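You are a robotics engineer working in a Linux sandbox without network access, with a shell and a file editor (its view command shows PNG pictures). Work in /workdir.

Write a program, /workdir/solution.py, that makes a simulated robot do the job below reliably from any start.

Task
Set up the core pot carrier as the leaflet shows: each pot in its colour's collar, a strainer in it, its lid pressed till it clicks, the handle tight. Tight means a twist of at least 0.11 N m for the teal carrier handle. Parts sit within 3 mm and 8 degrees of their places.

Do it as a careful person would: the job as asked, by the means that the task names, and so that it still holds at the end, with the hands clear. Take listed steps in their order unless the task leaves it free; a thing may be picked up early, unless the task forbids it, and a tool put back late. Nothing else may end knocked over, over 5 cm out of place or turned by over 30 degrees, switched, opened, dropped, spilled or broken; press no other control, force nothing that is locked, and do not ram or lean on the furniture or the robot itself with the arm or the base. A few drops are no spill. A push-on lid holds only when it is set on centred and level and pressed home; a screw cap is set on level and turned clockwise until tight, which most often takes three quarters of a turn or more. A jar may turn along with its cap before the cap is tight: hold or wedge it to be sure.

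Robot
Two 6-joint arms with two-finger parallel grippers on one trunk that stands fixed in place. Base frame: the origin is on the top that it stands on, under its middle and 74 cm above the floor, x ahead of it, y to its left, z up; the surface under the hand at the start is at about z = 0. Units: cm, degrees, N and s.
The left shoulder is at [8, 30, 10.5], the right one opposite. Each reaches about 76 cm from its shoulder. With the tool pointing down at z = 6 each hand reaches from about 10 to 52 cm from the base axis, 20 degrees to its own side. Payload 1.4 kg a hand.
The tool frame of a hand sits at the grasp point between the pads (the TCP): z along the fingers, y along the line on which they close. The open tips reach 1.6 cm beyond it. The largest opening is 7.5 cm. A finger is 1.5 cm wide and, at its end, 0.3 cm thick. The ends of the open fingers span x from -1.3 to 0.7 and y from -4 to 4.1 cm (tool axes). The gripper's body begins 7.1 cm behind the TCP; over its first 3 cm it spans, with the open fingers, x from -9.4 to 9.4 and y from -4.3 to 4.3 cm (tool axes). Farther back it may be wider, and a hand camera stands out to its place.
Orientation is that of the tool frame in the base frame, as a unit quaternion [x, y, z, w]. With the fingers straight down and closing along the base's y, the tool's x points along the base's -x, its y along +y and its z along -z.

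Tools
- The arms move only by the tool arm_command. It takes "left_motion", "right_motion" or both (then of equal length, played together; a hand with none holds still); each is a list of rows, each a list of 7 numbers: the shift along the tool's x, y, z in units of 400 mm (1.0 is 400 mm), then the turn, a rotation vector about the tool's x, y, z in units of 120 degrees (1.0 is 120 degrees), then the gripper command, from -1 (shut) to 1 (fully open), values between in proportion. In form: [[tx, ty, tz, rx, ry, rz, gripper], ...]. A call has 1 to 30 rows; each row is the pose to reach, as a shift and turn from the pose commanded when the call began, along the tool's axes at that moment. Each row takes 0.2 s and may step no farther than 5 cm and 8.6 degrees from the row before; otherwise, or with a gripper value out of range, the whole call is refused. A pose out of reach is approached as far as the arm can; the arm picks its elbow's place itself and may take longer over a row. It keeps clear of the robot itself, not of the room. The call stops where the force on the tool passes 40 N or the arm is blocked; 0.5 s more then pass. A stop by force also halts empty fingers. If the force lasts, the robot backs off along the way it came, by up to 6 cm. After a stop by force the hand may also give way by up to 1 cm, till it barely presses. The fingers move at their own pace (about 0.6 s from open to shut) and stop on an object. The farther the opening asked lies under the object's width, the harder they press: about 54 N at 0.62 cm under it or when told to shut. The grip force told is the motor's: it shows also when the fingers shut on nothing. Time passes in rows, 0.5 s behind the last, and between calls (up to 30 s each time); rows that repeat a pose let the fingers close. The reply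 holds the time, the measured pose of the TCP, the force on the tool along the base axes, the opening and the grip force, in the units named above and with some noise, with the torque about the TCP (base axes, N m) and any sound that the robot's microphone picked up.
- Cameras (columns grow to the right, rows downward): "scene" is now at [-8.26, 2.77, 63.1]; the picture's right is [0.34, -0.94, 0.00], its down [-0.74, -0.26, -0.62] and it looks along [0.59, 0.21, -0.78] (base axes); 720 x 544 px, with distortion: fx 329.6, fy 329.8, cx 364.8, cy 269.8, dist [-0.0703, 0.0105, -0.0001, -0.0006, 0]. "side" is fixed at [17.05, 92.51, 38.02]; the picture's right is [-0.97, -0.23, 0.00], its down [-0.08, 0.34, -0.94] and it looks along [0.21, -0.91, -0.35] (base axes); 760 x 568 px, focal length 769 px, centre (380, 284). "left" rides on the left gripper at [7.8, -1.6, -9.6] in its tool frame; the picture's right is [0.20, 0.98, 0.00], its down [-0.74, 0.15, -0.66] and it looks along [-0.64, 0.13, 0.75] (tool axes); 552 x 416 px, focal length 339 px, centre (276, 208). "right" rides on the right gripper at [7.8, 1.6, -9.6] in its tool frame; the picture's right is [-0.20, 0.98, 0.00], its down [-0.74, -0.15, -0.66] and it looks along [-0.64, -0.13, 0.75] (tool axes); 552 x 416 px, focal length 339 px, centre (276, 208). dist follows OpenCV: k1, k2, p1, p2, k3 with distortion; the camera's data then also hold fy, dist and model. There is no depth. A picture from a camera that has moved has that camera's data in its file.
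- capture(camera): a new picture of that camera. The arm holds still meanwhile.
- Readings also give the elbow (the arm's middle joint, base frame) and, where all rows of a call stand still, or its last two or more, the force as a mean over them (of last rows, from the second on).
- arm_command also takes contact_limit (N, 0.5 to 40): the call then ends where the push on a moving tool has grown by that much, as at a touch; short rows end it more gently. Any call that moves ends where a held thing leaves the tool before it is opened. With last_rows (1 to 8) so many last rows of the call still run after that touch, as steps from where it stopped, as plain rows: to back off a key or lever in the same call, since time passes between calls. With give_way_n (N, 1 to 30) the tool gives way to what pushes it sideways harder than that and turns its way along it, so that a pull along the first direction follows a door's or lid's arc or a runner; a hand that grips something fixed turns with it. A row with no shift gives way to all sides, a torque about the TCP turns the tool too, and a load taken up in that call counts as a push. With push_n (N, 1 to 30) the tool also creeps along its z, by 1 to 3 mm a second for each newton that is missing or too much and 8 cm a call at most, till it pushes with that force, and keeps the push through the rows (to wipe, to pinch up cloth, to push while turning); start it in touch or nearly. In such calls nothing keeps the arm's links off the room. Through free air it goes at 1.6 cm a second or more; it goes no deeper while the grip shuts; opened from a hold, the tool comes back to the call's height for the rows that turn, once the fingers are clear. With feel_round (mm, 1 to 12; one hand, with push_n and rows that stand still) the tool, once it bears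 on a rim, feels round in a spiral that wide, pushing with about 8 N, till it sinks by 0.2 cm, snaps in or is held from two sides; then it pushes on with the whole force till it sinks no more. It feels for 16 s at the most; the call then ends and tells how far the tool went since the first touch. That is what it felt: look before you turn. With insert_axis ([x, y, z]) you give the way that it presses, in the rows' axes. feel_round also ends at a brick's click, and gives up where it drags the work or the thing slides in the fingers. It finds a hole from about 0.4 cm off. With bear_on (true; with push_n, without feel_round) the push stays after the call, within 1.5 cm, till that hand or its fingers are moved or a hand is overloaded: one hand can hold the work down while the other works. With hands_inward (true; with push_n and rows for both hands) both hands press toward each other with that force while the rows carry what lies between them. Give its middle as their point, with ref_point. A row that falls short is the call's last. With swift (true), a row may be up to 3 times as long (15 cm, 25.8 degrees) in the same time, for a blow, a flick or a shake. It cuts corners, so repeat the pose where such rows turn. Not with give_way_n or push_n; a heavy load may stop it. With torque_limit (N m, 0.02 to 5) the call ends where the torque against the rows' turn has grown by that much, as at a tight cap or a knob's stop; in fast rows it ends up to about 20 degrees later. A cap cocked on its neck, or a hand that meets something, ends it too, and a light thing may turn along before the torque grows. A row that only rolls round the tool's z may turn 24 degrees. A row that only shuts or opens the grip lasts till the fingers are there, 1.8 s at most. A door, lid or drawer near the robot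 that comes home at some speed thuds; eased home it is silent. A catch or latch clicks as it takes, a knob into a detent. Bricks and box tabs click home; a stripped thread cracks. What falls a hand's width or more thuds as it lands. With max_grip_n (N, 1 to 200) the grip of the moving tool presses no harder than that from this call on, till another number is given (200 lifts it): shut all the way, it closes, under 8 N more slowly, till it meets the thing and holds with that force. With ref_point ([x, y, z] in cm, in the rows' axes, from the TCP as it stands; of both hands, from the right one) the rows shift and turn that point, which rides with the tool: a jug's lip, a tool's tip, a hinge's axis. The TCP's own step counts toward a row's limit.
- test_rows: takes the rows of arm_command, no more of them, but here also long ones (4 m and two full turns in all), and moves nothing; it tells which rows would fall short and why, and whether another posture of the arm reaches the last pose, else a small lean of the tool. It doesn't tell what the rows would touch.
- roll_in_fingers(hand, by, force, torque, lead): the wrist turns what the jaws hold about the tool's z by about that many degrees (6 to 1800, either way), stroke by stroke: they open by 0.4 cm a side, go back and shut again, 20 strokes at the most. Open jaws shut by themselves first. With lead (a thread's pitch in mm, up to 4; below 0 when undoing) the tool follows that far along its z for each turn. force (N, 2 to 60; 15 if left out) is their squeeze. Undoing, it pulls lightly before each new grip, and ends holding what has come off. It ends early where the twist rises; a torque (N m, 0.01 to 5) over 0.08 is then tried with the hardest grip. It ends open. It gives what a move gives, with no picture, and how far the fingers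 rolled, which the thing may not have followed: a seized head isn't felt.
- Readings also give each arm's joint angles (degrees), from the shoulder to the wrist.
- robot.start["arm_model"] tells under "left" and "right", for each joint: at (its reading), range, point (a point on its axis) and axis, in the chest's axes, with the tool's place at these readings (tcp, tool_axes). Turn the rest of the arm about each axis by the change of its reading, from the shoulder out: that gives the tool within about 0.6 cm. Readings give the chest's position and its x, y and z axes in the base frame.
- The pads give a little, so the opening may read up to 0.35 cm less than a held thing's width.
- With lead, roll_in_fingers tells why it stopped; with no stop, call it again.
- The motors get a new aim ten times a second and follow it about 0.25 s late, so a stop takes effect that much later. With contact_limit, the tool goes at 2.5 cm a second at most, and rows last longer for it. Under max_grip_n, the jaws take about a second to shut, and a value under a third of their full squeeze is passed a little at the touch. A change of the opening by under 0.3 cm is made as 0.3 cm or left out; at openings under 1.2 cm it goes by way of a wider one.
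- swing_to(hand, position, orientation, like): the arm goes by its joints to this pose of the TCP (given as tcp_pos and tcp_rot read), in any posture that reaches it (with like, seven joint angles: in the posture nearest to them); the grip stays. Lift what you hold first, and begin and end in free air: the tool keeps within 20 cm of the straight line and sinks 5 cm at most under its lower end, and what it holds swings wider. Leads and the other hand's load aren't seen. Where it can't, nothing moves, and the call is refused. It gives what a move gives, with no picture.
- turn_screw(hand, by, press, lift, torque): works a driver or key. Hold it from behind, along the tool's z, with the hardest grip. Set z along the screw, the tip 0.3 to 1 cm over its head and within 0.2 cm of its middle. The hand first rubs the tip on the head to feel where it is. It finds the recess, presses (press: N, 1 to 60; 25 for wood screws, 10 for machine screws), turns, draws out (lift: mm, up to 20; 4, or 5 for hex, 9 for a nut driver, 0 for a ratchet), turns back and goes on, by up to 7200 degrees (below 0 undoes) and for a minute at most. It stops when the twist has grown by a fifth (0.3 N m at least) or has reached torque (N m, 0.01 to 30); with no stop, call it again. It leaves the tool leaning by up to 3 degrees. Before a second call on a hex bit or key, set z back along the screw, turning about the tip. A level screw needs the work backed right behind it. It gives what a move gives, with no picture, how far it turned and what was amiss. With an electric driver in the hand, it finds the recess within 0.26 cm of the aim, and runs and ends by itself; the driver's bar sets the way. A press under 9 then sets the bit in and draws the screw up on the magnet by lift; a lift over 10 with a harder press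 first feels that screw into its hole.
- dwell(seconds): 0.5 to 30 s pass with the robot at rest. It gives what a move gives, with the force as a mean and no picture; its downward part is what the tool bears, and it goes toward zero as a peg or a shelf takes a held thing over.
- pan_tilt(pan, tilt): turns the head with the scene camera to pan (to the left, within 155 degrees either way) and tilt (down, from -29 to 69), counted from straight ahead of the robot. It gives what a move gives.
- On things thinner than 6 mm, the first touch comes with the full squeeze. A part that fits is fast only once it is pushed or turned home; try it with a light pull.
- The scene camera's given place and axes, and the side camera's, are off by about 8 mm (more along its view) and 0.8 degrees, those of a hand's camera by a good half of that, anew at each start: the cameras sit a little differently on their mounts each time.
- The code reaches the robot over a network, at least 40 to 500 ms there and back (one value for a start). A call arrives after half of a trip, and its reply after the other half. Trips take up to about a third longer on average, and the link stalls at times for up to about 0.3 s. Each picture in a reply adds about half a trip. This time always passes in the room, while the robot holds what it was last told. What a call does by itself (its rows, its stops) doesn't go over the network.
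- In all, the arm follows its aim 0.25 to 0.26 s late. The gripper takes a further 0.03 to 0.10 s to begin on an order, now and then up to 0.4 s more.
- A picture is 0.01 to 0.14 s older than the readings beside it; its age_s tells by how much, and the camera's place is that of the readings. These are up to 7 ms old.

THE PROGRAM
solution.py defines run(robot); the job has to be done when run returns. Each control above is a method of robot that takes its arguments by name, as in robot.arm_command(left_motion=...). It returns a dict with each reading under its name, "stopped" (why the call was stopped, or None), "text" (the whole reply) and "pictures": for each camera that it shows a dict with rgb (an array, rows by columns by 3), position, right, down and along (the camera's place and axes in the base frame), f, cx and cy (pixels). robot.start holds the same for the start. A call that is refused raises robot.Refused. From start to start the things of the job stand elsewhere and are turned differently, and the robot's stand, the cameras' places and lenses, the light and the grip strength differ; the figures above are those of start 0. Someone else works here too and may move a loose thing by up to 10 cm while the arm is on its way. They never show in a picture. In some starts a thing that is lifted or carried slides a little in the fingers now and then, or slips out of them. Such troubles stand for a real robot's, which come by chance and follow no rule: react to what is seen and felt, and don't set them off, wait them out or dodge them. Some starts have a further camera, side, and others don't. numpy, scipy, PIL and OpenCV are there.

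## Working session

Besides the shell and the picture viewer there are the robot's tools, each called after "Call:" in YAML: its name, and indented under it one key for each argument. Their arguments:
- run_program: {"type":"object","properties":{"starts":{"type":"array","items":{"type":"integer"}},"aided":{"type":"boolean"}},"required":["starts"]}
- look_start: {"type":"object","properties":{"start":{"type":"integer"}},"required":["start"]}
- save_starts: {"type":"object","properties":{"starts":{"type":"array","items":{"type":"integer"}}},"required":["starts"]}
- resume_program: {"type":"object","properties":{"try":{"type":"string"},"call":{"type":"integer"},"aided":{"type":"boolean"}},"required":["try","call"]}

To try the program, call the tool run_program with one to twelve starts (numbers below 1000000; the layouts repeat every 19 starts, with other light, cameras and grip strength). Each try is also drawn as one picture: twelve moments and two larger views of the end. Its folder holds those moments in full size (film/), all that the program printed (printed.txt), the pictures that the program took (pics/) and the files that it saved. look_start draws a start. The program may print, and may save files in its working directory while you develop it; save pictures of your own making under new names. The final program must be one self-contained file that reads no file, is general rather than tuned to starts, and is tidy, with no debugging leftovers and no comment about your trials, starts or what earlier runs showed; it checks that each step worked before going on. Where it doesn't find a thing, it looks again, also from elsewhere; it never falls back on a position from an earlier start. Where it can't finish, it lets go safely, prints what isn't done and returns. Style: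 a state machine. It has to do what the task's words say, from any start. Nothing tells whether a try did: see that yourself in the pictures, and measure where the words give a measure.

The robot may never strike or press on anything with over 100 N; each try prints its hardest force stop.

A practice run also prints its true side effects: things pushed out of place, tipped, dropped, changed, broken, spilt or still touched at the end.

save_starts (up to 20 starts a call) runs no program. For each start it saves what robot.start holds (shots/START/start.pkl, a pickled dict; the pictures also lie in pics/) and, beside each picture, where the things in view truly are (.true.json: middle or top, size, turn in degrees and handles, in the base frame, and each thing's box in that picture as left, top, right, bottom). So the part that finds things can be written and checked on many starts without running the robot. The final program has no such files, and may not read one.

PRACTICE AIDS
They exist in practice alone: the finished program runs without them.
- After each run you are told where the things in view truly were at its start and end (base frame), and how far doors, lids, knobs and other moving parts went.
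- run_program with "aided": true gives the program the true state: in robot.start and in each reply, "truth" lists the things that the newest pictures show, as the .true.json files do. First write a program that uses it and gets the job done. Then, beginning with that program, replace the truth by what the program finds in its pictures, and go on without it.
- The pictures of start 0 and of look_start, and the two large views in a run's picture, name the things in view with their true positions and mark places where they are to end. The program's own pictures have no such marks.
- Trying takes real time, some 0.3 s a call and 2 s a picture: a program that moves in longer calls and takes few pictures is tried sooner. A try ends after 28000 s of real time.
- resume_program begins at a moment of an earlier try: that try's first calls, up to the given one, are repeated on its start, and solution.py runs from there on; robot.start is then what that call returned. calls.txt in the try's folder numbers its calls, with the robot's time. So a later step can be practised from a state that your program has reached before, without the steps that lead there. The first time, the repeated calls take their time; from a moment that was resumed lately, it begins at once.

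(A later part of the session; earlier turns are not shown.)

Call:
run_program:
  starts: [1,6,13,8]
  aided: true

```text
start 1: the program ran to its end; ended at 82 s after 74 calls; force stops 0; side effects: none; picture: runs/004_start1/film.png
truly, at the start (base frame, cm): carrier disc middle [30.6, -17.3, 1.1], turned -90.0 degrees; red core pot middle [37.8, -41.0, 1.9], turned -90.0 degrees; white core strainer middle [44.5, -41.0, 2.2], turned -90.0 degrees; orange core pot middle [37.7, 16.4, 1.9], turned -84.0 degrees; white core strainer middle [44.4, 17.2, 2.2], turned -84.0 degrees; yellow core pot middle [39.2, 2.9, 1.9], turned -84.0 degrees; white core strainer middle [45.9, 3.6, 2.2], turned -84.0 degrees; green core pot middle [37.8, -47.8, 1.9], turned -90.0 degrees; white core strainer middle [44.5, -47.8, 2.2], turned -90.0 degrees; blue core pot middle [37.8, -34.2, 1.9], turned -90.0 degrees; white core strainer middle [44.5, -34.2, 2.2], turned -90.0 degrees; purple core pot middle [38.5, 9.7, 1.9], turned -84.0 degrees; white core strainer middle [45.1, 10.4, 2.2], turned -84.0 degrees; pale blue pot lid middle [31.1, -41.0, 1.3], turned -90.0 degrees; pale blue pot lid middle [31.1, 15.7, 1.3], turned -84.0 degrees; pale blue pot lid middle [32.6, 2.2, 1.3], turned -84.0 degrees
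truly, at the end (base frame, cm): carrier disc middle [30.6, -17.3, 1.1], turned -90.0 degrees; red core pot middle [37.8, -41.0, 1.9], turned -90.0 degrees; white core strainer middle [44.5, -41.0, 2.2], turned -90.0 degrees; orange core pot middle [37.7, 16.4, 1.9], turned -84.0 degrees; white core strainer middle [44.4, 17.2, 2.2], turned -84.0 degrees; yellow core pot middle [39.2, 2.9, 1.9], turned -84.0 degrees; white core strainer middle [45.9, 3.6, 2.2], turned -84.0 degrees; green core pot middle [37.8, -47.8, 1.9], turned -90.0 degrees; white core strainer middle [44.5, -47.8, 2.2], turned -90.0 degrees; blue core pot middle [37.8, -34.2, 1.9], turned -90.0 degrees; white core strainer middle [44.5, -34.2, 2.2], turned -90.0 degrees; purple core pot middle [38.5, 9.7, 1.9], turned -84.0 degrees; white core strainer middle [45.1, 10.4, 2.2], turned -84.0 degrees; pale blue pot lid middle [31.1, -41.0, 1.3], turned -90.0 degrees; pale blue pot lid middle [31.1, 15.7, 1.3], turned -84.0 degrees; pale blue pot lid middle [32.6, 2.2, 1.3], turned -84.0 degrees
o [ 28.82 -18.22   9.  ] err [ 0.06 -0.01  0.05] [-0.1  0.  -0.1] [3.2, 1.2, 1.2] None 33.5 0.82
right go [ 28.82 -18.22   9.  ] err [ 0.04 -0.09  0.  ] [-0.3 -0.2 -0.3] [-1.2, -1.8, -1.2] None 35.8 1.53
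right go [ 30.6 -17.3   9. ] err [ 0.01 -0.19 -0.03] [-0.2 -0.4 -0.5] [-4.1, -1.2, -2.7] None 38.0 1.45
right go [ 30.6 -17.3   9. ] err [-0.02 -0.09 -0.01] [ 0.2  0.  -0.1] [-3.3, -2.6, -2.6] None 39.5 0.95
right go [ 30.6 -17.3   9. ] err [-0.14  0.04 -0.07] [0.1 0.1 0.4] [-0.5, -0.8, -0.6] None 41.8 1.46
right go [ 28.82 -18.22   9.  ] err [-0.06  0.12 -0.11] [0.1 0.4 0.5] [1.1, 0.5, -0.2] None 45.0 2.11
right go [ 30.6 -17.3   9. ] err [-0.11  0.1  -0.02] [ 0.1 -0.   0.3] [-3.7, -3.6, -1.6] None 47.5 1.56
right go [ 30.6 -17.3   9. ] err [-0.08 -0.02 -0.08] [-0.3 -0.5 -0.2] [-1.6, -0.6, -0.7] None 48.9 0.95
right go [ 23.49 -20.97  12.  ] err [ 0.27 -0.06  0.  ] [-0.  -0.5 -0.5] [-0.1, 0.5, 0.4] None 52.2 2.15
right go [ 23.49 -20.97  12.  ] err [ 0.18 -0.02 -0.01] [-0.2 -0.3 -0.3] [-0.3, -0.6, 0.0] None 54.1 1.13
right go [ 23.49 -20.97  12.  ] err [ 0.14 -0.03 -0.04] [-0.2 -0.1 -0.1] [0.5, 0.6, -0.2] None 56.0 1.06
right go [ 23.49 -20.97  12.  ] err [ 0.12  0.02 -0.04] [-0.2 -0.1 -0.1] [0.2, 0.0, 0.0] None 57.8 1.03
right go [ 23.49 -20.97  12.  ] err [ 0.13 -0.   -0.04] [-0.3 -0.1 -0.3] [0.4, -0.4, 0.5] None 59.7 1.06
right go [ 23.49 -20.97  12.  ] err [ 0.11  0.01 -0.01] [-0.  -0.2 -0.1] [-0.3, 0.5, 1.0] None 61.8 1.26
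right go [ 34.96 -40.02  14.  ] err [ 0.03 -0.03 -0.1 ] [-0.2 -0.1  0.2] [-1.7, 0.5, -1.3] None 64.3 1.41
right go [ 36.85 -40.67   8.  ] err [ 0.02 -0.05  0.2 ] [-0.2 -0.1  0.2] [0.5, 0.4, 0.2] None 65.8 0.93
right go [ 34.96 -40.02  14.  ] err [-0.13  0.01 -0.24] [-0.2  0.4  0.2] [0.3, 0.3, -0.5] None 67.3 0.82
right go [ 28.68 -37.85  20.  ] err [ 0.2  -0.04 -0.04] [-0.2 -0.1  0. ] [1.0, 0.5, 1.1] None 68.7 0.89
right go [ 17.   -49.05  21.  ] err [-0.01  0.06  0.04] [-0.1  0.3 -0. ] [1.9, -0.5, 0.9] None 70.8 1.3
left go [17.07  8.71 20.  ] err [ 0.08  0.08 -0.08] [ 0.3 -0.1 -0. ] [0.3, 1.2, -1.4] None 75.2 2.85
left go [25.38 -7.26 15.  ] err [-0.06  0.    0.21] [-0.1 -0.1  0.2] [-4.0, 8.9, -4.7] None 77.1 1.63
left go [35.96 11.29 14.  ] err [ 0.06 -0.04 -0.22] [0.2 0.1 0. ] [2.7, -1.3, 1.0] None 79.4 1.45
left go [37.65 10.23  8.  ] err [ 0.06 -0.05  0.23] [ 0.1 -0.2  0.2] [0.8, -1.0, 2.1] None 80.8 0.91
left go [35.96 11.29 14.  ] err [ 0.06 -0.03 -0.29] [0.4 0.2 0. ] [0.7, -1.6, -0.7] None 82.3 0.93
real 72.32978010177612

start 6: the program ran to its end; ended at 83 s after 74 calls; force stops 0; side effects: none; picture: runs/004_start6/film.png
truly, at the start (base frame, cm): carrier disc middle [38.5, 13.7, 1.1], turned 131.0 degrees; red core pot middle [37.8, -11.0, 1.9], turned -90.0 degrees; white core strainer middle [44.5, -11.0, 2.2], turned -90.0 degrees; orange core pot middle [38.3, 46.1, 1.9], turned -85.0 degrees; white core strainer middle [45.0, 46.7, 2.2], turned -85.0 degrees; yellow core pot middle [39.5, 32.5, 1.9], turned -85.0 degrees; white core strainer middle [46.2, 33.1, 2.2], turned -85.0 degrees; green core pot middle [37.8, -17.8, 1.9], turned -90.0 degrees; white core strainer middle [44.5, -17.8, 2.2], turned -90.0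 degrees; blue core pot middle [37.8, -4.2, 1.9], turned -90.0 degrees; white core strainer middle [44.5, -4.2, 2.2], turned -90.0 degrees; purple core pot middle [38.9, 39.3, 1.9], turned -85.0 degrees; white core strainer middle [45.6, 39.9, 2.2], turned -85.0 degrees; pale blue pot lid middle [31.1, -11.0, 1.3], turned -90.0 degrees; pale blue pot lid middle [31.6, 45.5, 1.3], turned -85.0 degrees; pale blue pot lid middle [32.8, 32.0, 1.3], turned -85.0 degrees
truly, at the end (base frame, cm): carrier disc middle [38.5, 13.7, 1.1], turned 131.0 degrees; red core pot middle [37.8, -11.0, 1.9], turned -90.0 degrees; white core strainer middle [44.5, -11.0, 2.2], turned -90.0 degrees; orange core pot middle [38.3, 46.1, 1.9], turned -85.0 degrees; white core strainer middle [45.0, 46.7, 2.2], turned -85.0 degrees; yellow core pot middle [39.5, 32.5, 1.9], turned -85.0 degrees; white core strainer middle [46.2, 33.1, 2.2], turned -85.0 degrees; green core pot middle [37.8, -17.8, 1.9], turned -90.0 degrees; white core strainer middle [44.5, -17.8, 2.2], turned -90.0 degrees; blue core pot middle [37.8, -4.2, 1.9], turned -90.0 degrees; white core strainer middle [44.5, -4.2, 2.2], turned -90.0 degrees; purple core pot middle [38.9, 39.3, 1.9], turned -85.0 degrees; white core strainer middle [45.6, 39.9, 2.2], turned -85.0 degrees; pale blue pot lid middle [31.1, -11.0, 1.3], turned -90.0 degrees; pale blue pot lid middle [31.6, 45.5, 1.3], turned -85.0 degrees; pale blue pot lid middle [32.8, 32.0, 1.3], turned -85.0 degrees
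[0.1 0.4 0.3] [1.4, -0.9, 0.2] None 32.3 0.8
left go [36.71 14.6   9.  ] err [ 0.15 -0.06  0.08] [0.1 0.3 0.3] [0.5, -0.4, 0.2] None 33.8 0.76
left go [36.71 14.6   9.  ] err [-0.06 -0.13  0.02] [-0.5  0.  -0.5] [-1.3, 0.8, -1.1] None 36.1 1.19
left go [38.5 13.7  9. ] err [-0.02 -0.11 -0.08] [-0.3 -0.2 -0.2] [-2.3, 1.2, -0.5] None 38.5 1.26
left go [38.5 13.7  9. ] err [ 0.1  -0.06  0.03] [-0.2 -0.7  0.1] [-0.6, -0.2, 0.0] None 40.1 0.86
left go [38.5 13.7  9. ] err [ 0.11 -0.01  0.04] [-0.2 -0.1  0.3] [-5.3, 1.9, -1.4] None 42.4 1.26
left go [36.71 14.6   9.  ] err [ 0.08  0.07 -0.18] [0.3 0.2 0.5] [1.0, -0.1, -0.1] None 45.7 1.77
left go [38.5 13.7  9. ] err [-0.02  0.03  0.05] [ 0.  -0.2  0.3] [-2.9, 1.0, -1.0] None 47.8 1.08
left go [38.5 13.7  9. ] err [ 0.13 -0.03  0.06] [-0.7  0.  -0.2] [-0.7, 1.9, -0.6] None 49.3 0.77
left go [31.35 17.29 12.  ] err [-0.02 -0.13 -0.12] [-0.2  0.4 -0.4] [0.2, -0.4, -0.3] None 52.6 1.81
left go [31.35 17.29 12.  ] err [ 0.   -0.06 -0.09] [-0.3  0.3 -0.3] [0.9, -0.8, 1.3] None 54.5 0.97
left go [31.35 17.29 12.  ] err [ 0.02 -0.08 -0.08] [-0.4  0.1 -0.2] [1.1, -0.5, 0.4] None 56.4 0.95
left go [31.35 17.29 12.  ] err [ 0.02 -0.02 -0.09] [-0.2  0.1 -0.2] [-0.3, -0.7, -0.6] None 58.3 0.97
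left go [31.35 17.29 12.  ] err [ 0.02 -0.01 -0.09] [-0.2  0.  -0.2] [0.3, -0.5, 0.6] None 60.2 0.94
left go [31.35 17.29 12.  ] err [ 0.01  0.02 -0.1 ] [-0.2  0.1 -0.2] [-0.2, -0.3, -0.4] None 62.5 1.14
left go [36.01 38.48 14.  ] err [ 0.09 -0.01 -0.19] [ 0.1 -0.2  0.1] [-2.5, -0.5, -0.2] None 64.7 1.2
left go [37.94 39.03  8.  ] err [-0.05  0.08  0.02] [ 0.1 -0.   0.1] [-0.3, -0.7, -0.7] None 66.2 0.77
left go [36.01 38.48 14.  ] err [-0.25 -0.05 -0.4 ] [0.  0.4 0.1] [-0.1, -1.0, 0.1] None 67.8 0.78
left go [29.1  36.53 20.  ] err [-0.08 -0.07  0.02] [-0.1 -0.2 -0. ] [0.9, 0.8, 0.9] None 69.2 0.85
left go [17.   49.05 21.  ] err [ 0.17 -0.24  0.15] [ 0.   0.2 -0.1] [1.1, 0.8, 1.2] None 71.3 1.17
right go [ 20.32 -10.74  20.  ] err [-0.08  0.18 -0.17] [-0.1  0.2 -0. ] [-2.0, -3.6, -3.7] None 75.6 2.61
right go [31.06  3.7  15.  ] err [-0.19  0.18  0.21] [ 0.3 -0.3 -0.1] [-1.8, -3.1, -2.9] None 77.5 1.07
right go [ 35.22 -12.54  14.  ] err [ 0.01  0.23 -0.13] [-0.4  0.2  0.1] [0.9, 1.4, 1.8] None 79.6 1.15
right go [ 36.94 -11.51   8.  ] err [-0.1   0.17  0.35] [-0.2 -0.1  0.2] [2.2, 1.9, 1.7] None 81.1 0.8
right go [ 35.22 -12.54  14.  ] err [ 0.18 -0.07 -0.03] [-0.3  0.1  0.1] [4.8, 3.5, 2.2] None 82.6 0.77
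real 153.08663487434387

start 13: the program ran to its end; ended at 108 s after 74 calls; force stops 0; side effects: none; picture: runs/004_start13/film.png
truly, at the start (base frame, cm): carrier disc middle [39.4, -5.4, 1.1], turned -39.0 degrees; red core pot middle [55.7, -23.5, 1.9], turned -45.0 degrees; white core strainer middle [60.5, -18.7, 2.2], turned -45.0 degrees; orange core pot middle [17.4, 15.8, 1.9], turned -42.0 degrees; white core strainer middle [21.9, 20.8, 2.2], turned -42.0 degrees; yellow core pot middle [27.6, 6.8, 1.9], turned -42.0 degrees; white core strainer middle [32.0, 11.8, 2.2], turned -42.0 degrees; green core pot middle [60.5, -28.3, 1.9], turned -45.0 degrees; white core strainer middle [65.3, -23.5, 2.2], turned -45.0 degrees; blue core pot middle [50.9, -18.7, 1.9], turned -45.0 degrees; white core strainer middle [55.6, -13.9, 2.2], turned -45.0 degrees; purple core pot middle [22.5, 11.3, 1.9], turned -42.0 degrees; white core strainer middle [27.0, 16.3, 2.2], turned -42.0 degrees; pale blue pot lid middle [51.0, -28.2, 1.3], turned -45.0 degrees; pale blue pot lid middle [13.0, 10.8, 1.3], turned -42.0 degrees; pale blue pot lid middle [23.1, 1.8, 1.3], turned -42.0 degrees
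truly, at the end (base frame, cm): carrier disc middle [39.4, -5.4, 1.1], turned -39.0 degrees; red core pot middle [55.7, -23.5, 1.9], turned -45.0 degrees; white core strainer middle [60.5, -18.7, 2.2], turned -45.0 degrees; orange core pot middle [17.4, 15.8, 1.9], turned -42.0 degrees; white core strainer middle [21.9, 20.8, 2.2], turned -42.0 degrees; yellow core pot middle [27.6, 6.8, 1.9], turned -42.0 degrees; white core strainer middle [32.0, 11.8, 2.2], turned -42.0 degrees; green core pot middle [60.5, -28.3, 1.9], turned -45.0 degrees; white core strainer middle [65.3, -23.5, 2.2], turned -45.0 degrees; blue core pot middle [50.9, -18.7, 1.9], turned -45.0 degrees; white core strainer middle [55.6, -13.9, 2.2], turned -45.0 degrees; purple core pot middle [22.5, 11.3, 1.9], turned -42.0 degrees; white core strainer middle [27.0, 16.3, 2.2], turned -42.0 degrees; pale blue pot lid middle [51.0, -28.2, 1.3], turned -45.0 degrees; pale blue pot lid middle [13.0, 10.8, 1.3], turned -42.0 degrees; pale blue pot lid middle [23.1, 1.8, 1.3], turned -42.0 degrees
None 42.5 1.39
right go [37.79 -6.59  9.  ] err [-0.07 -0.05 -0.03] [-0.1  0.5 -0.1] [1.7, 1.1, -0.1] None 44.6 1.25
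right go [37.79 -6.59  9.  ] err [-0.05 -0.17  0.1 ] [ 0.1 -0.4 -0.4] [-1.9, -1.2, 0.3] None 47.6 1.63
right go [39.4 -5.4  9. ] err [ 0.07 -0.11  0.12] [-0.1 -0.3 -0.2] [-1.2, -0.8, -0.3] None 50.4 1.45
right go [39.4 -5.4  9. ] err [0.03 0.04 0.13] [ 0.4 -0.2  0.3] [-0.9, -1.6, -0.2] None 52.5 1.2
right go [39.4 -5.4  9. ] err [-0.08  0.09  0.15] [ 0.4 -0.5  0.2] [-2.4, -2.1, -1.8] None 55.3 1.81
right go [37.79 -6.59  9.  ] err [-0.09  0.14 -0.18] [-0.2  0.6  0.6] [2.5, 1.0, 1.0] None 59.3 2.17
right go [39.4 -5.4  9. ] err [-0.12  0.04  0.14] [ 0.2 -0.2  0.3] [-1.2, -1.8, 0.0] None 62.3 1.93
right go [39.4 -5.4  9. ] err [-0.01  0.03  0.14] [ 0.2 -0.7 -0.2] [-1.2, -0.2, -0.1] None 64.5 1.36
right go [ 32.96 -10.14  12.  ] err [-0.02 -0.04 -0.09] [-0.4  0.1 -0.4] [0.8, -0.1, 1.0] None 68.5 2.27
right go [ 32.96 -10.14  12.  ] err [ 0.   -0.07 -0.09] [-0.2  0.3 -0.1] [1.0, 1.0, 0.3] None 71.1 1.38
right go [ 32.96 -10.14  12.  ] err [-0.02 -0.04 -0.09] [-0.1  0.3 -0.1] [0.7, 1.2, 0.0] None 73.7 1.31
right go [ 32.96 -10.14  12.  ] err [-0.04 -0.03 -0.1 ] [-0.2  0.3 -0.1] [0.9, 0.8, 1.2] None 76.2 1.3
right go [ 32.96 -10.14  12.  ] err [-0.07 -0.07 -0.1 ] [-0.2  0.3 -0.1] [-0.6, 0.3, -0.8] None 78.8 1.26
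right go [ 32.96 -10.14  12.  ] err [-0.03 -0.07 -0.04] [-0.1  0.2 -0. ] [-0.7, 0.0, -0.3] None 81.6 1.48
right go [ 45.66 -24.81  14.  ] err [-0.   -0.05  0.1 ] [-0.1 -0.2 -0.1] [-2.4, -0.2, -2.7] None 84.6 1.65
right go [ 50.62 -24.16   8.  ] err [-0.21 -0.04  0.19] [-0.1  0.3 -0.1] [-2.0, 0.1, 0.2] None 86.8 1.13
right go [ 45.66 -24.81  14.  ] err [ 0.19 -0.02 -0.09] [-0.1 -0.2  0. ] [1.7, 0.6, 1.7] None 89.0 1.11
right go [ 29.8  -26.89  20.  ] err [0.3  0.04 0.15] [-0.  -0.5  0.1] [1.3, -0.6, 0.5] None 91.1 1.33
right go [ 17.   -49.05  21.  ] err [-0.03 -0.15  0.  ] [0.1 0.2 0.2] [1.1, -1.0, 1.5] None 94.1 1.86
left go [22.47 12.54 20.  ] err [-0.1   0.2  -0.19] [ 0.2  0.2 -0.1] [-0.8, 2.1, -2.8] None 98.4 2.97
left go [33.91  0.42 15.  ] err [-0.18  0.08  0.12] [-0.2 -0.3  0.2] [-1.3, 1.3, -1.2] None 100.5 1.4
left go [20.52 13.55 14.  ] err [ 0.29 -0.1  -0.1 ] [-0.1 -0.2  0.1] [0.7, -0.7, 0.1] None 103.3 1.55
left go [21.84 12.05  8.  ] err [-0.03  0.02  0.15] [-0.1 -0.2  0.2] [0.1, -0.5, 0.9] None 105.5 1.11
left go [20.52 13.55 14.  ] err [-0.01  0.09 -0.32] [0.1 0.1 0. ] [-1.4, 3.4, -3.0] None 107.7 1.15
real 87.57964873313904

start 8: the program ran to its end; ended at 68 s after 74 calls; force stops 0; side effects: none; picture: runs/004_start8/film.png
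truly, at the start (base frame, cm): carrier disc middle [21.1, -23.9, 1.1], turned 89.0 degrees; red core pot middle [32.8, -46.0, 1.9], turned -90.0 degrees; white core strainer middle [39.5, -46.0, 2.2], turned -90.0 degrees; orange core pot middle [33.1, 10.3, 1.9], turned -82.0 degrees; white core strainer middle [39.8, 11.2, 2.2], turned -82.0 degrees; yellow core pot middle [35.1, -3.2, 1.9], turned -82.0 degrees; white core strainer middle [41.7, -2.2, 2.2], turned -82.0 degrees; green core pot middle [32.8, -52.8, 1.9], turned -90.0 degrees; white core strainer middle [39.5, -52.8, 2.2], turned -90.0 degrees; blue core pot middle [32.8, -39.2, 1.9], turned -90.0 degrees; white core strainer middle [39.5, -39.2, 2.2], turned -90.0 degrees; purple core pot middle [34.1, 3.6, 1.9], turned -82.0 degrees; white core strainer middle [40.7, 4.5, 2.2], turned -82.0 degrees; pale blue pot lid middle [26.1, -46.0, 1.3], turned -90.0 degrees; pale blue pot lid middle [26.5, 9.3, 1.3], turned -82.0 degrees; pale blue pot lid middle [28.4, -4.1, 1.3], turned -82.0 degrees
truly, at the end (base frame, cm): carrier disc middle [21.1, -23.9, 1.1], turned 89.0 degrees; red core pot middle [32.8, -46.0, 1.9], turned -90.0 degrees; white core strainer middle [39.5, -46.0, 2.2], turned -90.0 degrees; orange core pot middle [33.1, 10.3, 1.9], turned -82.0 degrees; white core strainer middle [39.8, 11.2, 2.2], turned -82.0 degrees; yellow core pot middle [35.1, -3.2, 1.9], turned -82.0 degrees; white core strainer middle [41.7, -2.2, 2.2], turned -82.0 degrees; green core pot middle [32.8, -52.8, 1.9], turned -90.0 degrees; white core strainer middle [39.5, -52.8, 2.2], turned -90.0 degrees; blue core pot middle [32.8, -39.2, 1.9], turned -90.0 degrees; white core strainer middle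 [39.5, -39.2, 2.2], turned -90.0 degrees; purple core pot middle [34.1, 3.6, 1.9], turned -82.0 degrees; white core strainer middle [40.7, 4.5, 2.2], turned -82.0 degrees; pale blue pot lid middle [26.1, -46.0, 1.3], turned -90.0 degrees; pale blue pot lid middle [26.5, 9.3, 1.3], turned -82.0 degrees; pale blue pot lid middle [28.4, -4.1, 1.3], turned -82.0 degrees
.1] [0.2, -0.8, 0.8] None 30.0 0.57
right go [ 19.25 -24.65   9.  ] err [ 0.34  0.04 -0.89] [ -5.8   6.1 -39.6] [0.8, 0.6, -0.1] None 30.9 0.6
right go [ 21.1 -23.9   9. ] err [-1.51 -0.71 -0.89] [ -8.    4.  -79.6] [0.8, -0.2, -0.4] None 31.9 0.58
right go [ 21.1 -23.9   9. ] err [-1.58 -0.72 -0.95] [ -7.6   4.1 -79.6] [0.0, 0.9, 0.0] None 33.2 0.93
right go [ 21.1 -23.9   9. ] err [-1.39 -0.54 -0.99] [ -7.4   4.1 -79.2] [0.8, 0.8, -0.6] None 35.2 1.36
right go [ 19.25 -24.65   9.  ] err [-0.88  1.68 -0.85] [ -6.6   7.  -69.2] [0.9, -2.2, 0.5] None 38.1 1.99
right go [ 21.1 -23.9   9. ] err [-2.73  0.79 -0.85] [ -3.9   8.8 -30. ] [-1.7, -2.5, -1.9] None 39.0 0.62
right go [ 21.1 -23.9   9. ] err [-2.39  0.64 -0.86] [ -4.4   7.6 -33.7] [0.9, 1.4, 0.8] None 40.4 0.9
right go [ 13.68 -26.9   12.  ] err [ 0.35  4.79 -1.48] [ -3.6  10.3 -62.6] [0.0, -0.4, -0.9] None 42.7 1.54
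right go [ 13.68 -26.9   12.  ] err [ 0.31  4.79 -1.48] [ -3.7  10.2 -62.3] [0.5, -0.5, -0.7] None 44.5 1.0
right go [ 13.68 -26.9   12.  ] err [ 0.31  4.8  -1.48] [ -3.6  10.1 -62.3] [0.5, 0.6, 0.4] None 46.2 1.0
right go [ 13.68 -26.9   12.  ] err [ 0.33  4.79 -1.45] [ -3.4  10.1 -62.4] [-0.2, 0.7, -1.5] None 48.2 1.1
right go [ 13.68 -26.9   12.  ] err [ 0.32  4.8  -1.45] [ -3.5   9.9 -62.2] [-0.4, 0.4, -0.4] None 49.9 1.01
right go [ 13.68 -26.9   12.  ] err [ 0.19  4.78 -1.42] [ -3.9  10.  -61.9] [-0.4, -1.5, -0.5] None 51.9 1.15
right go [ 30.22 -44.46  14.  ] err [-16.34  22.34  -3.42] [ 2.  11.9 -9.3] [-0.5, -0.7, -0.8] None 52.8 0.62
right go [ 31.94 -45.49   8.  ] err [-18.06  23.37   2.59] [ 2.  11.9 -9.3] [-0.8, -1.1, -0.1] None 53.8 0.58
right go [ 30.22 -44.46  14.  ] err [-16.34  22.61  -1.38] [ 2.1 11.9 -9.7] [1.1, 0.7, 0.6] None 54.7 0.57
right go [ 26.61 -42.3   20.  ] err [-12.71  20.46  -7.39] [ 6.7 18.4 -9.9] [0.0, -0.7, -1.4] None 55.5 0.5
right go [ 17.   -49.05  21.  ] err [-3.1  27.21 -8.39] [15.  19.3 18.6] [0.8, -0.5, -0.4] None 56.3 0.78
left go [12.47  6.89 20.  ] err [ 0.13 -0.37  0.23] [-0.8 -0.4  0.2] [0.4, -1.8, 1.3] None 61.1 2.93
left go [ 17.33 -10.44  15.  ] err [-0.39  1.54  0.42] [-0.5 -0.1 -0.5] [-1.2, 3.7, -3.1] None 62.7 1.35
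left go [31.91  5.65 14.  ] err [-0.29  1.45  0.2 ] [-0.2 -0.   0.1] [1.1, -0.8, 0.9] None 64.9 1.34
left go [33.37  4.28  8.  ] err [-0.25  1.38  0.54] [-0.6 -0.5 -0. ] [0.1, 0.2, 0.2] None 66.2 0.85
left go [31.91  5.65 14.  ] err [-0.38  1.49  0.02] [-0.2 -0.   0.1] [-0.5, -0.3, -0.9] None 67.6 0.82
real 60.20225524902344
```

```bash
cd /workdir; ls runs; tail -qn1 runs/00[4-7]*/printed.txt; cat runs/004*/printed.txt | cut -c1-150
```

```text
002_start15
003_start0
004_start1
004_start13
004_start6
004_start8
real 72.32978010177612
real 87.57964873313904
real 153.08663487434387
real 60.20225524902344
left go [32.  29.7 21. ] err [ 0.05 -0.06  0.03] [-0.1 -0.1  0.1] [1.5, 0.7, 0.1] None 1.6 1.09
left go [ 9.82 51.67 21.  ] err [0.07 0.09 0.13] [ 0.4 -0.2  0.2] [0.3, 0.9, 0.8] None 4.7 2.0
right go [ 32.   -29.72  21.  ] err [-0.04 -0.06  0.13] [ 0.3  0.  -0.2] [2.3, 0.2, 3.0] None 6.4 1.05
right go [  9.82 -51.67  21.  ] err [ 0.07 -0.13  0.11] [-0.3  0.1  0.2] [0.4, -0.9, 0.4] None 9.4 2.12
[]
[]
[]
right go [ 27.33 -18.99  20.  ] err [ 0.07 -0.15 -0.04] [-0.4 -0.2 -0.4] [-0.5, -1.4, -1.0] None 19.8 2.47
right go [ 28.82 -18.22  13.  ] err [-0.06 -0.07 -0.11] [-0.1 -0.2 -0.1] [1.1, 0.9, 0.0] None 21.2 0.9
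right go [ 30.6 -17.3   8. ] err [ 0.01 -0.05  0.1 ] [ 0.1 -0.3 -0.2] [0.7, 0.2, 0.5] None 22.7 0.88
right go [ 29.22 -14.63   8.  ] err [-0.09 -0.19 -0.02] [-0.  0. -0.] [-0.2, 0.3, -0.1] None 24.0 0.71
right go [ 30.6 -17.3   8. ] err [-0.09 -0.08 -0.11] [-0.1  0.1 -0.2] [2.4, 0.5, 0.2] None 25.3 0.77
right go [ 31.98 -19.97   8.  ] err [-0.14 -0.09 -0.12] [-0.1 -0.  -0.1] [-1.1, 0.6, 0.7] None 26.6 0.71
right go [ 30.6 -17.3   8. ] err [ 0.03 -0.21 -0.17] [-0.1  0.1 -0. ] [2.3, 0.9, 0.0] None 27.8 0.8
right go [ 30.6 -17.3   6. ] err [ 0.08 -0.16  0.08] [ 0.1 -0.2 -0. ] [4.1, 0.7, 1.1] None 29.1 0.7
right go [ 30.6 -17.3   8. ] err [-0.03 -0.21 -0.45] [-0.3  0.4 -0. ] [0.1, -0.1, -1.8] None 30.4 0.69
right go [ 27.05 -19.13   8.  ] err [ 0.1  -0.04 -0.09] [-0.2  0.   0.1] [2.0, 1.0, 0.3] None 32.0 0.93
right go [ 28.82 -18.22   9.  ] err [ 0.06 -0.01  0.05] [-0.1  0.  -0.1] [3.2, 1.2, 1.2] None 33.5 0.82
right go [ 28.82 -18.22   9.  ] err [ 0.04 -0.09  0.  ] [-0.3 -0.2 -0.3] [-1.2, -1.8, -1.2] None 35.8 1.53
right go [ 30.6 -17.3   9. ] err [ 0.01 -0.19 -0.03] [-0.2 -0.4 -0.5] [-4.1, -1.2, -2.7] None 38.0 1.45
right go [ 30.6 -17.3   9. ] err [-0.02 -0.09 -0.01] [ 0.2  0.  -0.1] [-3.3, -2.6, -2.6] None 39.5 0.95
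right go [ 30.6 -17.3   9. ] err [-0.14  0.04 -0.07] [0.1 0.1 0.4] [-0.5, -0.8, -0.6] None 41.8 1.46
right go [ 28.82 -18.22   9.  ] err [-0.06  0.12 -0.11] [0.1 0.4 0.5] [1.1, 0.5, -0.2] None 45.0 2.11
right go [ 30.6 -17.3   9. ] err [-0.11  0.1  -0.02] [ 0.1 -0.   0.3] [-3.7, -3.6, -1.6] None 47.5 1.56
right go [ 30.6 -17.3   9. ] err [-0.08 -0.02 -0.08] [-0.3 -0.5 -0.2] [-1.6, -0.6, -0.7] None 48.9 0.95
right go [ 23.49 -20.97  12.  ] err [ 0.27 -0.06  0.  ] [-0.  -0.5 -0.5] [-0.1, 0.5, 0.4] None 52.2 2.15
right go [ 23.49 -20.97  12.  ] err [ 0.18 -0.02 -0.01] [-0.2 -0.3 -0.3] [-0.3, -0.6, 0.0] None 54.1 1.13
right go [ 23.49 -20.97  12.  ] err [ 0.14 -0.03 -0.04] [-0.2 -0.1 -0.1] [0.5, 0.6, -0.2] None 56.0 1.06
right go [ 23.49 -20.97  12.  ] err [ 0.12  0.02 -0.04] [-0.2 -0.1 -0.1] [0.2, 0.0, 0.0] None 57.8 1.03
right go [ 23.49 -20.97  12.  ] err [ 0.13 -0.   -0.04] [-0.3 -0.1 -0.3] [0.4, -0.4, 0.5] None 59.7 1.06
right go [ 23.49 -20.97  12.  ] err [ 0.11  0.01 -0.01] [-0.  -0.2 -0.1] [-0.3, 0.5, 1.0] None 61.8 1.26
right go [ 34.96 -40.02  14.  ] err [ 0.03 -0.03 -0.1 ] [-0.2 -0.1  0.2] [-1.7, 0.5, -1.3] None 64.3 1.41
right go [ 36.85 -40.67   8.  ] err [ 0.02 -0.05  0.2 ] [-0.2 -0.1  0.2] [0.5, 0.4, 0.2] None 65.8 0.93
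right go [ 34.96 -40.02  14.  ] err [-0.13  0.01 -0.24] [-0.2  0.4  0.2] [0.3, 0.3, -0.5] None 67.3 0.82
right go [ 28.68 -37.85  20.  ] err [ 0.2  -0.04 -0.04] [-0.2 -0.1  0. ] [1.0, 0.5, 1.1] None 68.7 0.89
right go [ 17.   -49.05  21.  ] err [-0.01  0.06  0.04] [-0.1  0.3 -0. ] [1.9, -0.5, 0.9] None 70.8 1.3
left go [17.07  8.71 20.  ] err [ 0.08  0.08 -0.08] [ 0.3 -0.1 -0. ] [0.3, 1.2, -1.4] None 75.2 2.85
left go [25.38 -7.26 15.  ] err [-0.06  0.    0.21] [-0.1 -0.1  0.2] [-4.0, 8.9, -4.7] None 77.1 1.63
left go [35.96 11.29 14.  ] err [ 0.06 -0.04 -0.22] [0.2 0.1 0. ] [2.7, -1.3, 1.0] None 79.4 1.45
left go [37.65 10.23  8.  ] err [ 0.06 -0.05  0.23] [ 0.1 -0.2  0.2] [0.8, -1.0, 2.1] None 80.8 0.91
left go [35.96 11.29 14.  ] err [ 0.06 -0.03 -0.29] [0.4 0.2 0. ] [0.7, -1.6, -0.7] None 82.3 0.93
real 72.32978010177612
left go [32.   29.68 21.  ] err [-0.06 -0.   -0.15] [-0.1  0.4  0.2] [1.6, 1.4, 1.7] None 1.8 1.19
left go [ 9.82 51.67 21.  ] err [-0.03  0.11 -0.04] [ 0.2 -0.2  0.1] [1.6, 0.1, -0.4] None 5.1 2.13
right go [ 32.   -29.69  21.  ] err [ 0.04 -0.04  0.1 ] [ 0.1 -0.1 -0.1] [0.1, 1.1, 1.3] None 7.1 1.52
right go [  9.82 -51.67  21.  ] err [ 0.03 -0.33  0.14] [-0.3 -0.1 -0. ] [1.2, 1.5, -2.3] None 10.4 2.28
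[]
[]
[]
right go [ 25.32 -15.77  20.  ] err [ 0.07 -0.15 -0.05] [-0.2 -0.3 -0.1] [0.0, -0.9, -0.1] None 23.5 2.7
right go [37.79 -6.59 13.  ] err [0.06 0.07 0.05] [ 0.2 -0.1 -0.1] [-2.3, -1.1, -1.3] None 26.2 1.51
right go [39.4 -5.4  8. ] err [-0.07  0.01  0.18] [ 0.1 -0.1  0.1] [-3.8, -2.1, -0.5] None 28.4 1.12
right go [37.62 -2.98  8.  ] err [ 0.06 -0.07  0.13] [ 0.4 -0.2  0.2] [-1.3, -0.6, -0.9] None 30.4 1.14
right go [39.4 -5.4  8. ] err [0.07 0.01 0.06] [ 0.3 -0.1 -0.3] [7.8, 5.6, 2.5] None 32.4 1.13
right go [41.18 -7.82  8.  ] err [-0.09  0.05 -0.01] [ 0.1 -0.1 -0.1] [-2.9, -1.7, -0.6] None 34.3 0.97
right go [39.4 -5.4  8. ] err [-0.02 -0.02 -0.03] [-0.   0.1  0.2] [0.7, 0.1, -0.4] None 36.3 1.04
right go [39.4 -5.4  6. ] err [-0.15 -0.13 -0.12] [-0.2  0.5  0.1] [2.2, 0.5, 0.7] None 38.3 1.0
right go [39.4 -5.4  8. ] err [ 0.   -0.02 -0.05] [0.1 0.  0.1] [-1.6, -1.6, -0.7] None 40.3 0.97
right go [36.18 -7.77  8.  ] err [-0.03 -0.02 -0.12] [-0.1  0.4 -0. ] [4.0, 2.3, 0.5] None 42.5 1.39
right go [37.79 -6.59  9.  ] err [-0.07 -0.05 -0.03] [-0.1  0.5 -0.1] [1.7, 1.1, -0.1] None 44.6 1.25
right go [37.79 -6.59  9.  ] err [-0.05 -0.17  0.1 ] [ 0.1 -0.4 -0.4] [-1.9, -1.2, 0.3] None 47.6 1.63
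right go [39.4 -5.4  9. ] err [ 0.07 -0.11  0.12] [-0.1 -0.3 -0.2] [-1.2, -0.8, -0.3] None 50.4 1.45
right go [39.4 -5.4  9. ] err [0.03 0.04 0.13] [ 0.4 -0.2  0.3] [-0.9, -1.6, -0.2] None 52.5 1.2
right go [39.4 -5.4  9. ] err [-0.08  0.09  0.15] [ 0.4 -0.5  0.2] [-2.4, -2.1, -1.8] None 55.3 1.81
right go [37.79 -6.59  9.  ] err [-0.09  0.14 -0.18] [-0.2  0.6  0.6] [2.5, 1.0, 1.0] None 59.3 2.17
right go [39.4 -5.4  9. ] err [-0.12  0.04  0.14] [ 0.2 -0.2  0.3] [-1.2, -1.8, 0.0] None 62.3 1.93
right go [39.4 -5.4  9. ] err [-0.01  0.03  0.14] [ 0.2 -0.7 -0.2] [-1.2, -0.2, -0.1] None 64.5 1.36
right go [ 32.96 -10.14  12.  ] err [-0.02 -0.04 -0.09] [-0.4  0.1 -0.4] [0.8, -0.1, 1.0] None 68.5 2.27
right go [ 32.96 -10.14  12.  ] err [ 0.   -0.07 -0.09] [-0.2  0.3 -0.1] [1.0, 1.0, 0.3] None 71.1 1.38
right go [ 32.96 -10.14  12.  ] err [-0.02 -0.04 -0.09] [-0.1  0.3 -0.1] [0.7, 1.2, 0.0] None 73.7 1.31
right go [ 32.96 -10.14  12.  ] err [-0.04 -0.03 -0.1 ] [-0.2  0.3 -0.1] [0.9, 0.8, 1.2] None 76.2 1.3
right go [ 32.96 -10.14  12.  ] err [-0.07 -0.07 -0.1 ] [-0.2  0.3 -0.1] [-0.6, 0.3, -0.8] None 78.8 1.26
right go [ 32.96 -10.14  12.  ] err [-0.03 -0.07 -0.04] [-0.1  0.2 -0. ] [-0.7, 0.0, -0.3] None 81.6 1.48
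right go [ 45.66 -24.81  14.  ] err [-0.   -0.05  0.1 ] [-0.1 -0.2 -0.1] [-2.4, -0.2, -2.7] None 84.6 1.65
right go [ 50.62 -24.16   8.  ] err [-0.21 -0.04  0.19] [-0.1  0.3 -0.1] [-2.0, 0.1, 0.2] None 86.8 1.13
right go [ 45.66 -24.81  14.  ] err [ 0.19 -0.02 -0.09] [-0.1 -0.2  0. ] [1.7, 0.6, 1.7] None 89.0 1.11
right go [ 29.8  -26.89  20.  ] err [0.3  0.04 0.15] [-0.  -0.5  0.1] [1.3, -0.6, 0.5] None 91.1 1.33
right go [ 17.   -49.05  21.  ] err [-0.03 -0.15  0.  ] [0.1 0.2 0.2] [1.1, -1.0, 1.5] None 94.1 1.86
left go [22.47 12.54 20.  ] err [-0.1   0.2  -0.19] [ 0.2  0.2 -0.1] [-0.8, 2.1, -2.8] None 98.4 2.97
left go [33.91  0.42 15.  ] err [-0.18  0.08  0.12] [-0.2 -0.3  0.2] [-1.3, 1.3, -1.2] None 100.5 1.4
left go [20.52 13.55 14.  ] err [ 0.29 -0.1  -0.1 ] [-0.1 -0.2  0.1] [0.7, -0.7, 0.1] None 103.3 1.55
left go [21.84 12.05  8.  ] err [-0.03  0.02  0.15] [-0.1 -0.2  0.2] [0.1, -0.5, 0.9] None 105.5 1.11
left go [20.52 13.55 14.  ] err [-0.01  0.09 -0.32] [0.1 0.1 0. ] [-1.4, 3.4, -3.0] None 107.7 1.15
real 87.57964873313904
left go [32.   29.68 21.  ] err [-0.24  0.01  0.1 ] [-0.2  0.  -0. ] [0.2, 0.5, -0.9] None 1.6 21.86
left go [ 9.82 51.67 21.  ] err [-0.07  0.2   0.05] [ 0.3  0.2 -0.1] [-0.1, 2.0, 3.2] None 4.7 41.65
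right go [ 32.   -29.71  21.  ] err [0.15 0.1  0.08] [ 0.1 -0.1 -0.1] [0.0, 0.1, 1.3] None 6.3 21.96
right go [  9.82 -51.67  21.  ] err [ 0.07 -0.1  -0.07] [-0.2 -0.   0.1] [1.4, -1.5, 0.8] None 9.4 9.61
[]
[]
[]
left go [27.45 19.24 20.  ] err [0.01 0.2  0.02] [-0.1 -0.1  0.2] [-2.3, 2.5, -4.5] None 19.8 2.04
left go [36.71 14.6  13.  ] err [-0.12 -0.14 -0.21] [-0.  -0.2 -0.1] [-3.3, 1.5, -1.3] None 21.7 1.12
left go [38.5 13.7  8. ] err [-0.22  0.04 -0.11] [0. 0. 0.] [-4.7, 1.4, -1.5] None 23.1 0.87
left go [39.84 16.38  8.  ] err [ 0.16 -0.35  0.07] [-0.1 -0.6  0.1] [-3.8, 1.9, -1.8] None 24.4 0.64
left go [38.5 13.7  8. ] err [ 0.26 -0.19  0.  ] [-0.2 -0.4 -0.1] [0.5, -0.5, 0.3] None 25.6 0.67
left go [37.16 11.02  8.  ] err [ 0.15 -0.2   0.11] [-0.4 -0.5 -0.2] [-0.2, -0.4, -0.7] None 26.9 0.65
left go [38.5 13.7  8. ] err [-0.01 -0.29 -0.05] [0.  0.  0.1] [1.5, -0.5, 1.5] None 28.2 0.65
left go [38.5 13.7  6. ] err [-0.18 -0.26  0.21] [0.  0.  0.1] [-0.2, -0.6, 0.4] None 29.5 0.65
left go [38.5 13.7  8. ] err [-0.17 -0.14 -0.39] [0.1 0.2 0. ] [-3.3, 2.2, -2.5] None 30.8 0.67
left go [34.92 15.49  8.  ] err [ 0.05 -0.02 -0.07] [0.1 0.4 0.3] [1.4, -0.9, 0.2] None 32.3 0.8
left go [36.71 14.6   9.  ] err [ 0.15 -0.06  0.08] [0.1 0.3 0.3] [0.5, -0.4, 0.2] None 33.8 0.76
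left go [36.71 14.6   9.  ] err [-0.06 -0.13  0.02] [-0.5  0.  -0.5] [-1.3, 0.8, -1.1] None 36.1 1.19
left go [38.5 13.7  9. ] err [-0.02 -0.11 -0.08] [-0.3 -0.2 -0.2] [-2.3, 1.2, -0.5] None 38.5 1.26
left go [38.5 13.7  9. ] err [ 0.1  -0.06  0.03] [-0.2 -0.7  0.1] [-0.6, -0.2, 0.0] None 40.1 0.86
left go [38.5 13.7  9. ] err [ 0.11 -0.01  0.04] [-0.2 -0.1  0.3] [-5.3, 1.9, -1.4] None 42.4 1.26
left go [36.71 14.6   9.  ] err [ 0.08  0.07 -0.18] [0.3 0.2 0.5] [1.0, -0.1, -0.1] None 45.7 1.77
left go [38.5 13.7  9. ] err [-0.02  0.03  0.05] [ 0.  -0.2  0.3] [-2.9, 1.0, -1.0] None 47.8 1.08
left go [38.5 13.7  9. ] err [ 0.13 -0.03  0.06] [-0.7  0.  -0.2] [-0.7, 1.9, -0.6] None 49.3 0.77
left go [31.35 17.29 12.  ] err [-0.02 -0.13 -0.12] [-0.2  0.4 -0.4] [0.2, -0.4, -0.3] None 52.6 1.81
left go [31.35 17.29 12.  ] err [ 0.   -0.06 -0.09] [-0.3  0.3 -0.3] [0.9, -0.8, 1.3] None 54.5 0.97
left go [31.35 17.29 12.  ] err [ 0.02 -0.08 -0.08] [-0.4  0.1 -0.2] [1.1, -0.5, 0.4] None 56.4 0.95
left go [31.35 17.29 12.  ] err [ 0.02 -0.02 -0.09] [-0.2  0.1 -0.2] [-0.3, -0.7, -0.6] None 58.3 0.97
left go [31.35 17.29 12.  ] err [ 0.02 -0.01 -0.09] [-0.2  0.  -0.2] [0.3, -0.5, 0.6] None 60.2 0.94
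left go [31.35 17.29 12.  ] err [ 0.01  0.02 -0.1 ] [-0.2  0.1 -0.2] [-0.2, -0.3, -0.4] None 62.5 1.14
left go [36.01 38.48 14.  ] err [ 0.09 -0.01 -0.19] [ 0.1 -0.2  0.1] [-2.5, -0.5, -0.2] None 64.7 1.2
left go [37.94 39.03  8.  ] err [-0.05  0.08  0.02] [ 0.1 -0.   0.1] [-0.3, -0.7, -0.7] None 66.2 0.77
left go [36.01 38.48 14.  ] err [-0.25 -0.05 -0.4 ] [0.  0.4 0.1] [-0.1, -1.0, 0.1] None 67.8 0.78
left go [29.1  36.53 20.  ] err [-0.08 -0.07  0.02] [-0.1 -0.2 -0. ] [0.9, 0.8, 0.9] None 69.2 0.85
left go [17.   49.05 21.  ] err [ 0.17 -0.24  0.15] [ 0.   0.2 -0.1] [1.1, 0.8, 1.2] None 71.3 1.17
right go [ 20.32 -10.74  20.  ] err [-0.08  0.18 -0.17] [-0.1  0.2 -0. ] [-2.0, -3.6, -3.7] None 75.6 2.61
right go [31.06  3.7  15.  ] err [-0.19  0.18  0.21] [ 0.3 -0.3 -0.1] [-1.8, -3.1, -2.9] None 77.5 1.07
right go [ 35.22 -12.54  14.  ] err [ 0.01  0.23 -0.13] [-0.4  0.2  0.1] [0.9, 1.4, 1.8] None 79.6 1.15
right go [ 36.94 -11.51   8.  ] err [-0.1   0.17  0.35] [-0.2 -0.1  0.2] [2.2, 1.9, 1.7] None 81.1 0.8
right go [ 35.22 -12.54  14.  ] err [ 0.18 -0.07 -0.03] [-0.3  0.1  0.1] [4.8, 3.5, 2.2] None 82.6 0.77
real 153.08663487434387
left go [32.   29.69 21.  ] err [-0.01  0.02 -0.06] [-0.   0.   0.2] [1.1, -1.3, 0.8] None 1.6 1.0
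left go [ 9.82 51.67 21.  ] err [ 0.19  0.16 -0.09] [ 0.2 -0.3 -0.7] [0.7, 0.9, 0.6] None 4.7 1.79
right go [ 15.9  -54.04  21.  ] err [ 0.06  0.12 -0.18] [0.5 0.3 0.6] [-0.7, 2.7, -4.6] None 7.2 1.55
right go [  9.82 -51.67  21.  ] err [-0.02 -0.12  0.06] [-0.2 -0.2 -0.4] [0.5, -0.6, 0.1] None 8.5 1.02
[]
[]
[]
right go [ 28.25 -21.01  20.  ] err [-0.07 -0.06  0.02] [ 0.2 -0.1  0.2] [-1.2, -0.4, -0.2] None 18.2 2.19
right go [ 19.25 -24.65  13.  ] err [0.1  0.02 0.12] [ 0.1 -0.5 -0.2] [-0.4, 0.8, 0.2] None 19.7 1.0
right go [ 21.1 -23.9   8. ] err [-0.09 -0.04  0.15] [-0.3 -0.1 -0.2] [-0.6, 0.2, -0.5] None 21.1 0.83
right go [ 19.98 -21.12   8.  ] err [-0.22 -0.17  0.02] [-0.3  0.2 -0.1] [-0.5, -1.8, -1.1] None 22.2 0.71
right go [ 21.1 -23.9   8. ] err [-0.06  0.08  0.04] [-0.2  0.1 -0.4] [0.7, 0.5, -0.6] None 23.4 0.79
right go [ 22.22 -26.68   8.  ] err [-0.17 -0.06  0.01] [-0.4  0.  -0.3] [1.3, 1.0, 0.4] None 24.5 0.74
right go [ 21.1 -23.9   8. ] err [ 0.06 -0.11  0.01] [-0.3 -0.1  0. ] [1.5, 0.0, 0.2] None 25.6 0.79
right go [ 21.1 -23.9   6. ] err [ 0.   -0.11  0.2 ] [-0.2 -0.2 -0.1] [0.7, 1.0, 1.0] None 26.8 0.69
right go [ 21.1 -23.9   8. ] err [-0.05 -0.13 -0.09] [-0.4  0.  -0.1] [-0.3, -1.1, -1.0] None 27.9 0.71
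right go [ 17.39 -25.4    8.  ] err [2.31 0.82 0.16] [-3.1  7.6 -0.1] [0.8, 0.1, 1.0] None 29.1 0.7
right go [ 19.25 -24.65   9.  ] err [ 0.34  0.05 -0.89] [-8.7 21.5 -0.1] [0.2, -0.8, 0.8] None 30.0 0.57
right go [ 19.25 -24.65   9.  ] err [ 0.34  0.04 -0.89] [ -5.8   6.1 -39.6] [0.8, 0.6, -0.1] None 30.9 0.6
right go [ 21.1 -23.9   9. ] err [-1.51 -0.71 -0.89] [ -8.    4.  -79.6] [0.8, -0.2, -0.4] None 31.9 0.58
right go [ 21.1 -23.9   9. ] err [-1.58 -0.72 -0.95] [ -7.6   4.1 -79.6] [0.0, 0.9, 0.0] None 33.2 0.93
right go [ 21.1 -23.9   9. ] err [-1.39 -0.54 -0.99] [ -7.4   4.1 -79.2] [0.8, 0.8, -0.6] None 35.2 1.36
right go [ 19.25 -24.65   9.  ] err [-0.88  1.68 -0.85] [ -6.6   7.  -69.2] [0.9, -2.2, 0.5] None 38.1 1.99
right go [ 21.1 -23.9   9. ] err [-2.73  0.79 -0.85] [ -3.9   8.8 -30. ] [-1.7, -2.5, -1.9] None 39.0 0.62
right go [ 21.1 -23.9   9. ] err [-2.39  0.64 -0.86] [ -4.4   7.6 -33.7] [0.9, 1.4, 0.8] None 40.4 0.9
right go [ 13.68 -26.9   12.  ] err [ 0.35  4.79 -1.48] [ -3.6  10.3 -62.6] [0.0, -0.4, -0.9] None 42.7 1.54
right go [ 13.68 -26.9   12.  ] err [ 0.31  4.79 -1.48] [ -3.7  10.2 -62.3] [0.5, -0.5, -0.7] None 44.5 1.0
right go [ 13.68 -26.9   12.  ] err [ 0.31  4.8  -1.48] [ -3.6  10.1 -62.3] [0.5, 0.6, 0.4] None 46.2 1.0
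right go [ 13.68 -26.9   12.  ] err [ 0.33  4.79 -1.45] [ -3.4  10.1 -62.4] [-0.2, 0.7, -1.5] None 48.2 1.1
right go [ 13.68 -26.9   12.  ] err [ 0.32  4.8  -1.45] [ -3.5   9.9 -62.2] [-0.4, 0.4, -0.4] None 49.9 1.01
right go [ 13.68 -26.9   12.  ] err [ 0.19  4.78 -1.42] [ -3.9  10.  -61.9] [-0.4, -1.5, -0.5] None 51.9 1.15
right go [ 30.22 -44.46  14.  ] err [-16.34  22.34  -3.42] [ 2.  11.9 -9.3] [-0.5, -0.7, -0.8] None 52.8 0.62
right go [ 31.94 -45.49   8.  ] err [-18.06  23.37   2.59] [ 2.  11.9 -9.3] [-0.8, -1.1, -0.1] None 53.8 0.58
right go [ 30.22 -44.46  14.  ] err [-16.34  22.61  -1.38] [ 2.1 11.9 -9.7] [1.1, 0.7, 0.6] None 54.7 0.57
right go [ 26.61 -42.3   20.  ] err [-12.71  20.46  -7.39] [ 6.7 18.4 -9.9] [0.0, -0.7, -1.4] None 55.5 0.5
right go [ 17.   -49.05  21.  ] err [-3.1  27.21 -8.39] [15.  19.3 18.6] [0.8, -0.5, -0.4] None 56.3 0.78
left go [12.47  6.89 20.  ] err [ 0.13 -0.37  0.23] [-0.8 -0.4  0.2] [0.4, -1.8, 1.3] None 61.1 2.93
left go [ 17.33 -10.44  15.  ] err [-0.39  1.54  0.42] [-0.5 -0.1 -0.5] [-1.2, 3.7, -3.1] None 62.7 1.35
left go [31.91  5.65 14.  ] err [-0.29  1.45  0.2 ] [-0.2 -0.   0.1] [1.1, -0.8, 0.9] None 64.9 1.34
left go [33.37  4.28  8.  ] err [-0.25  1.38  0.54] [-0.6 -0.5 -0. ] [0.1, 0.2, 0.2] None 66.2 0.85
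left go [31.91  5.65 14.  ] err [-0.38  1.49  0.02] [-0.2 -0.   0.1] [-0.5, -0.3, -0.9] None 67.6 0.82
real 60.20225524902344
```

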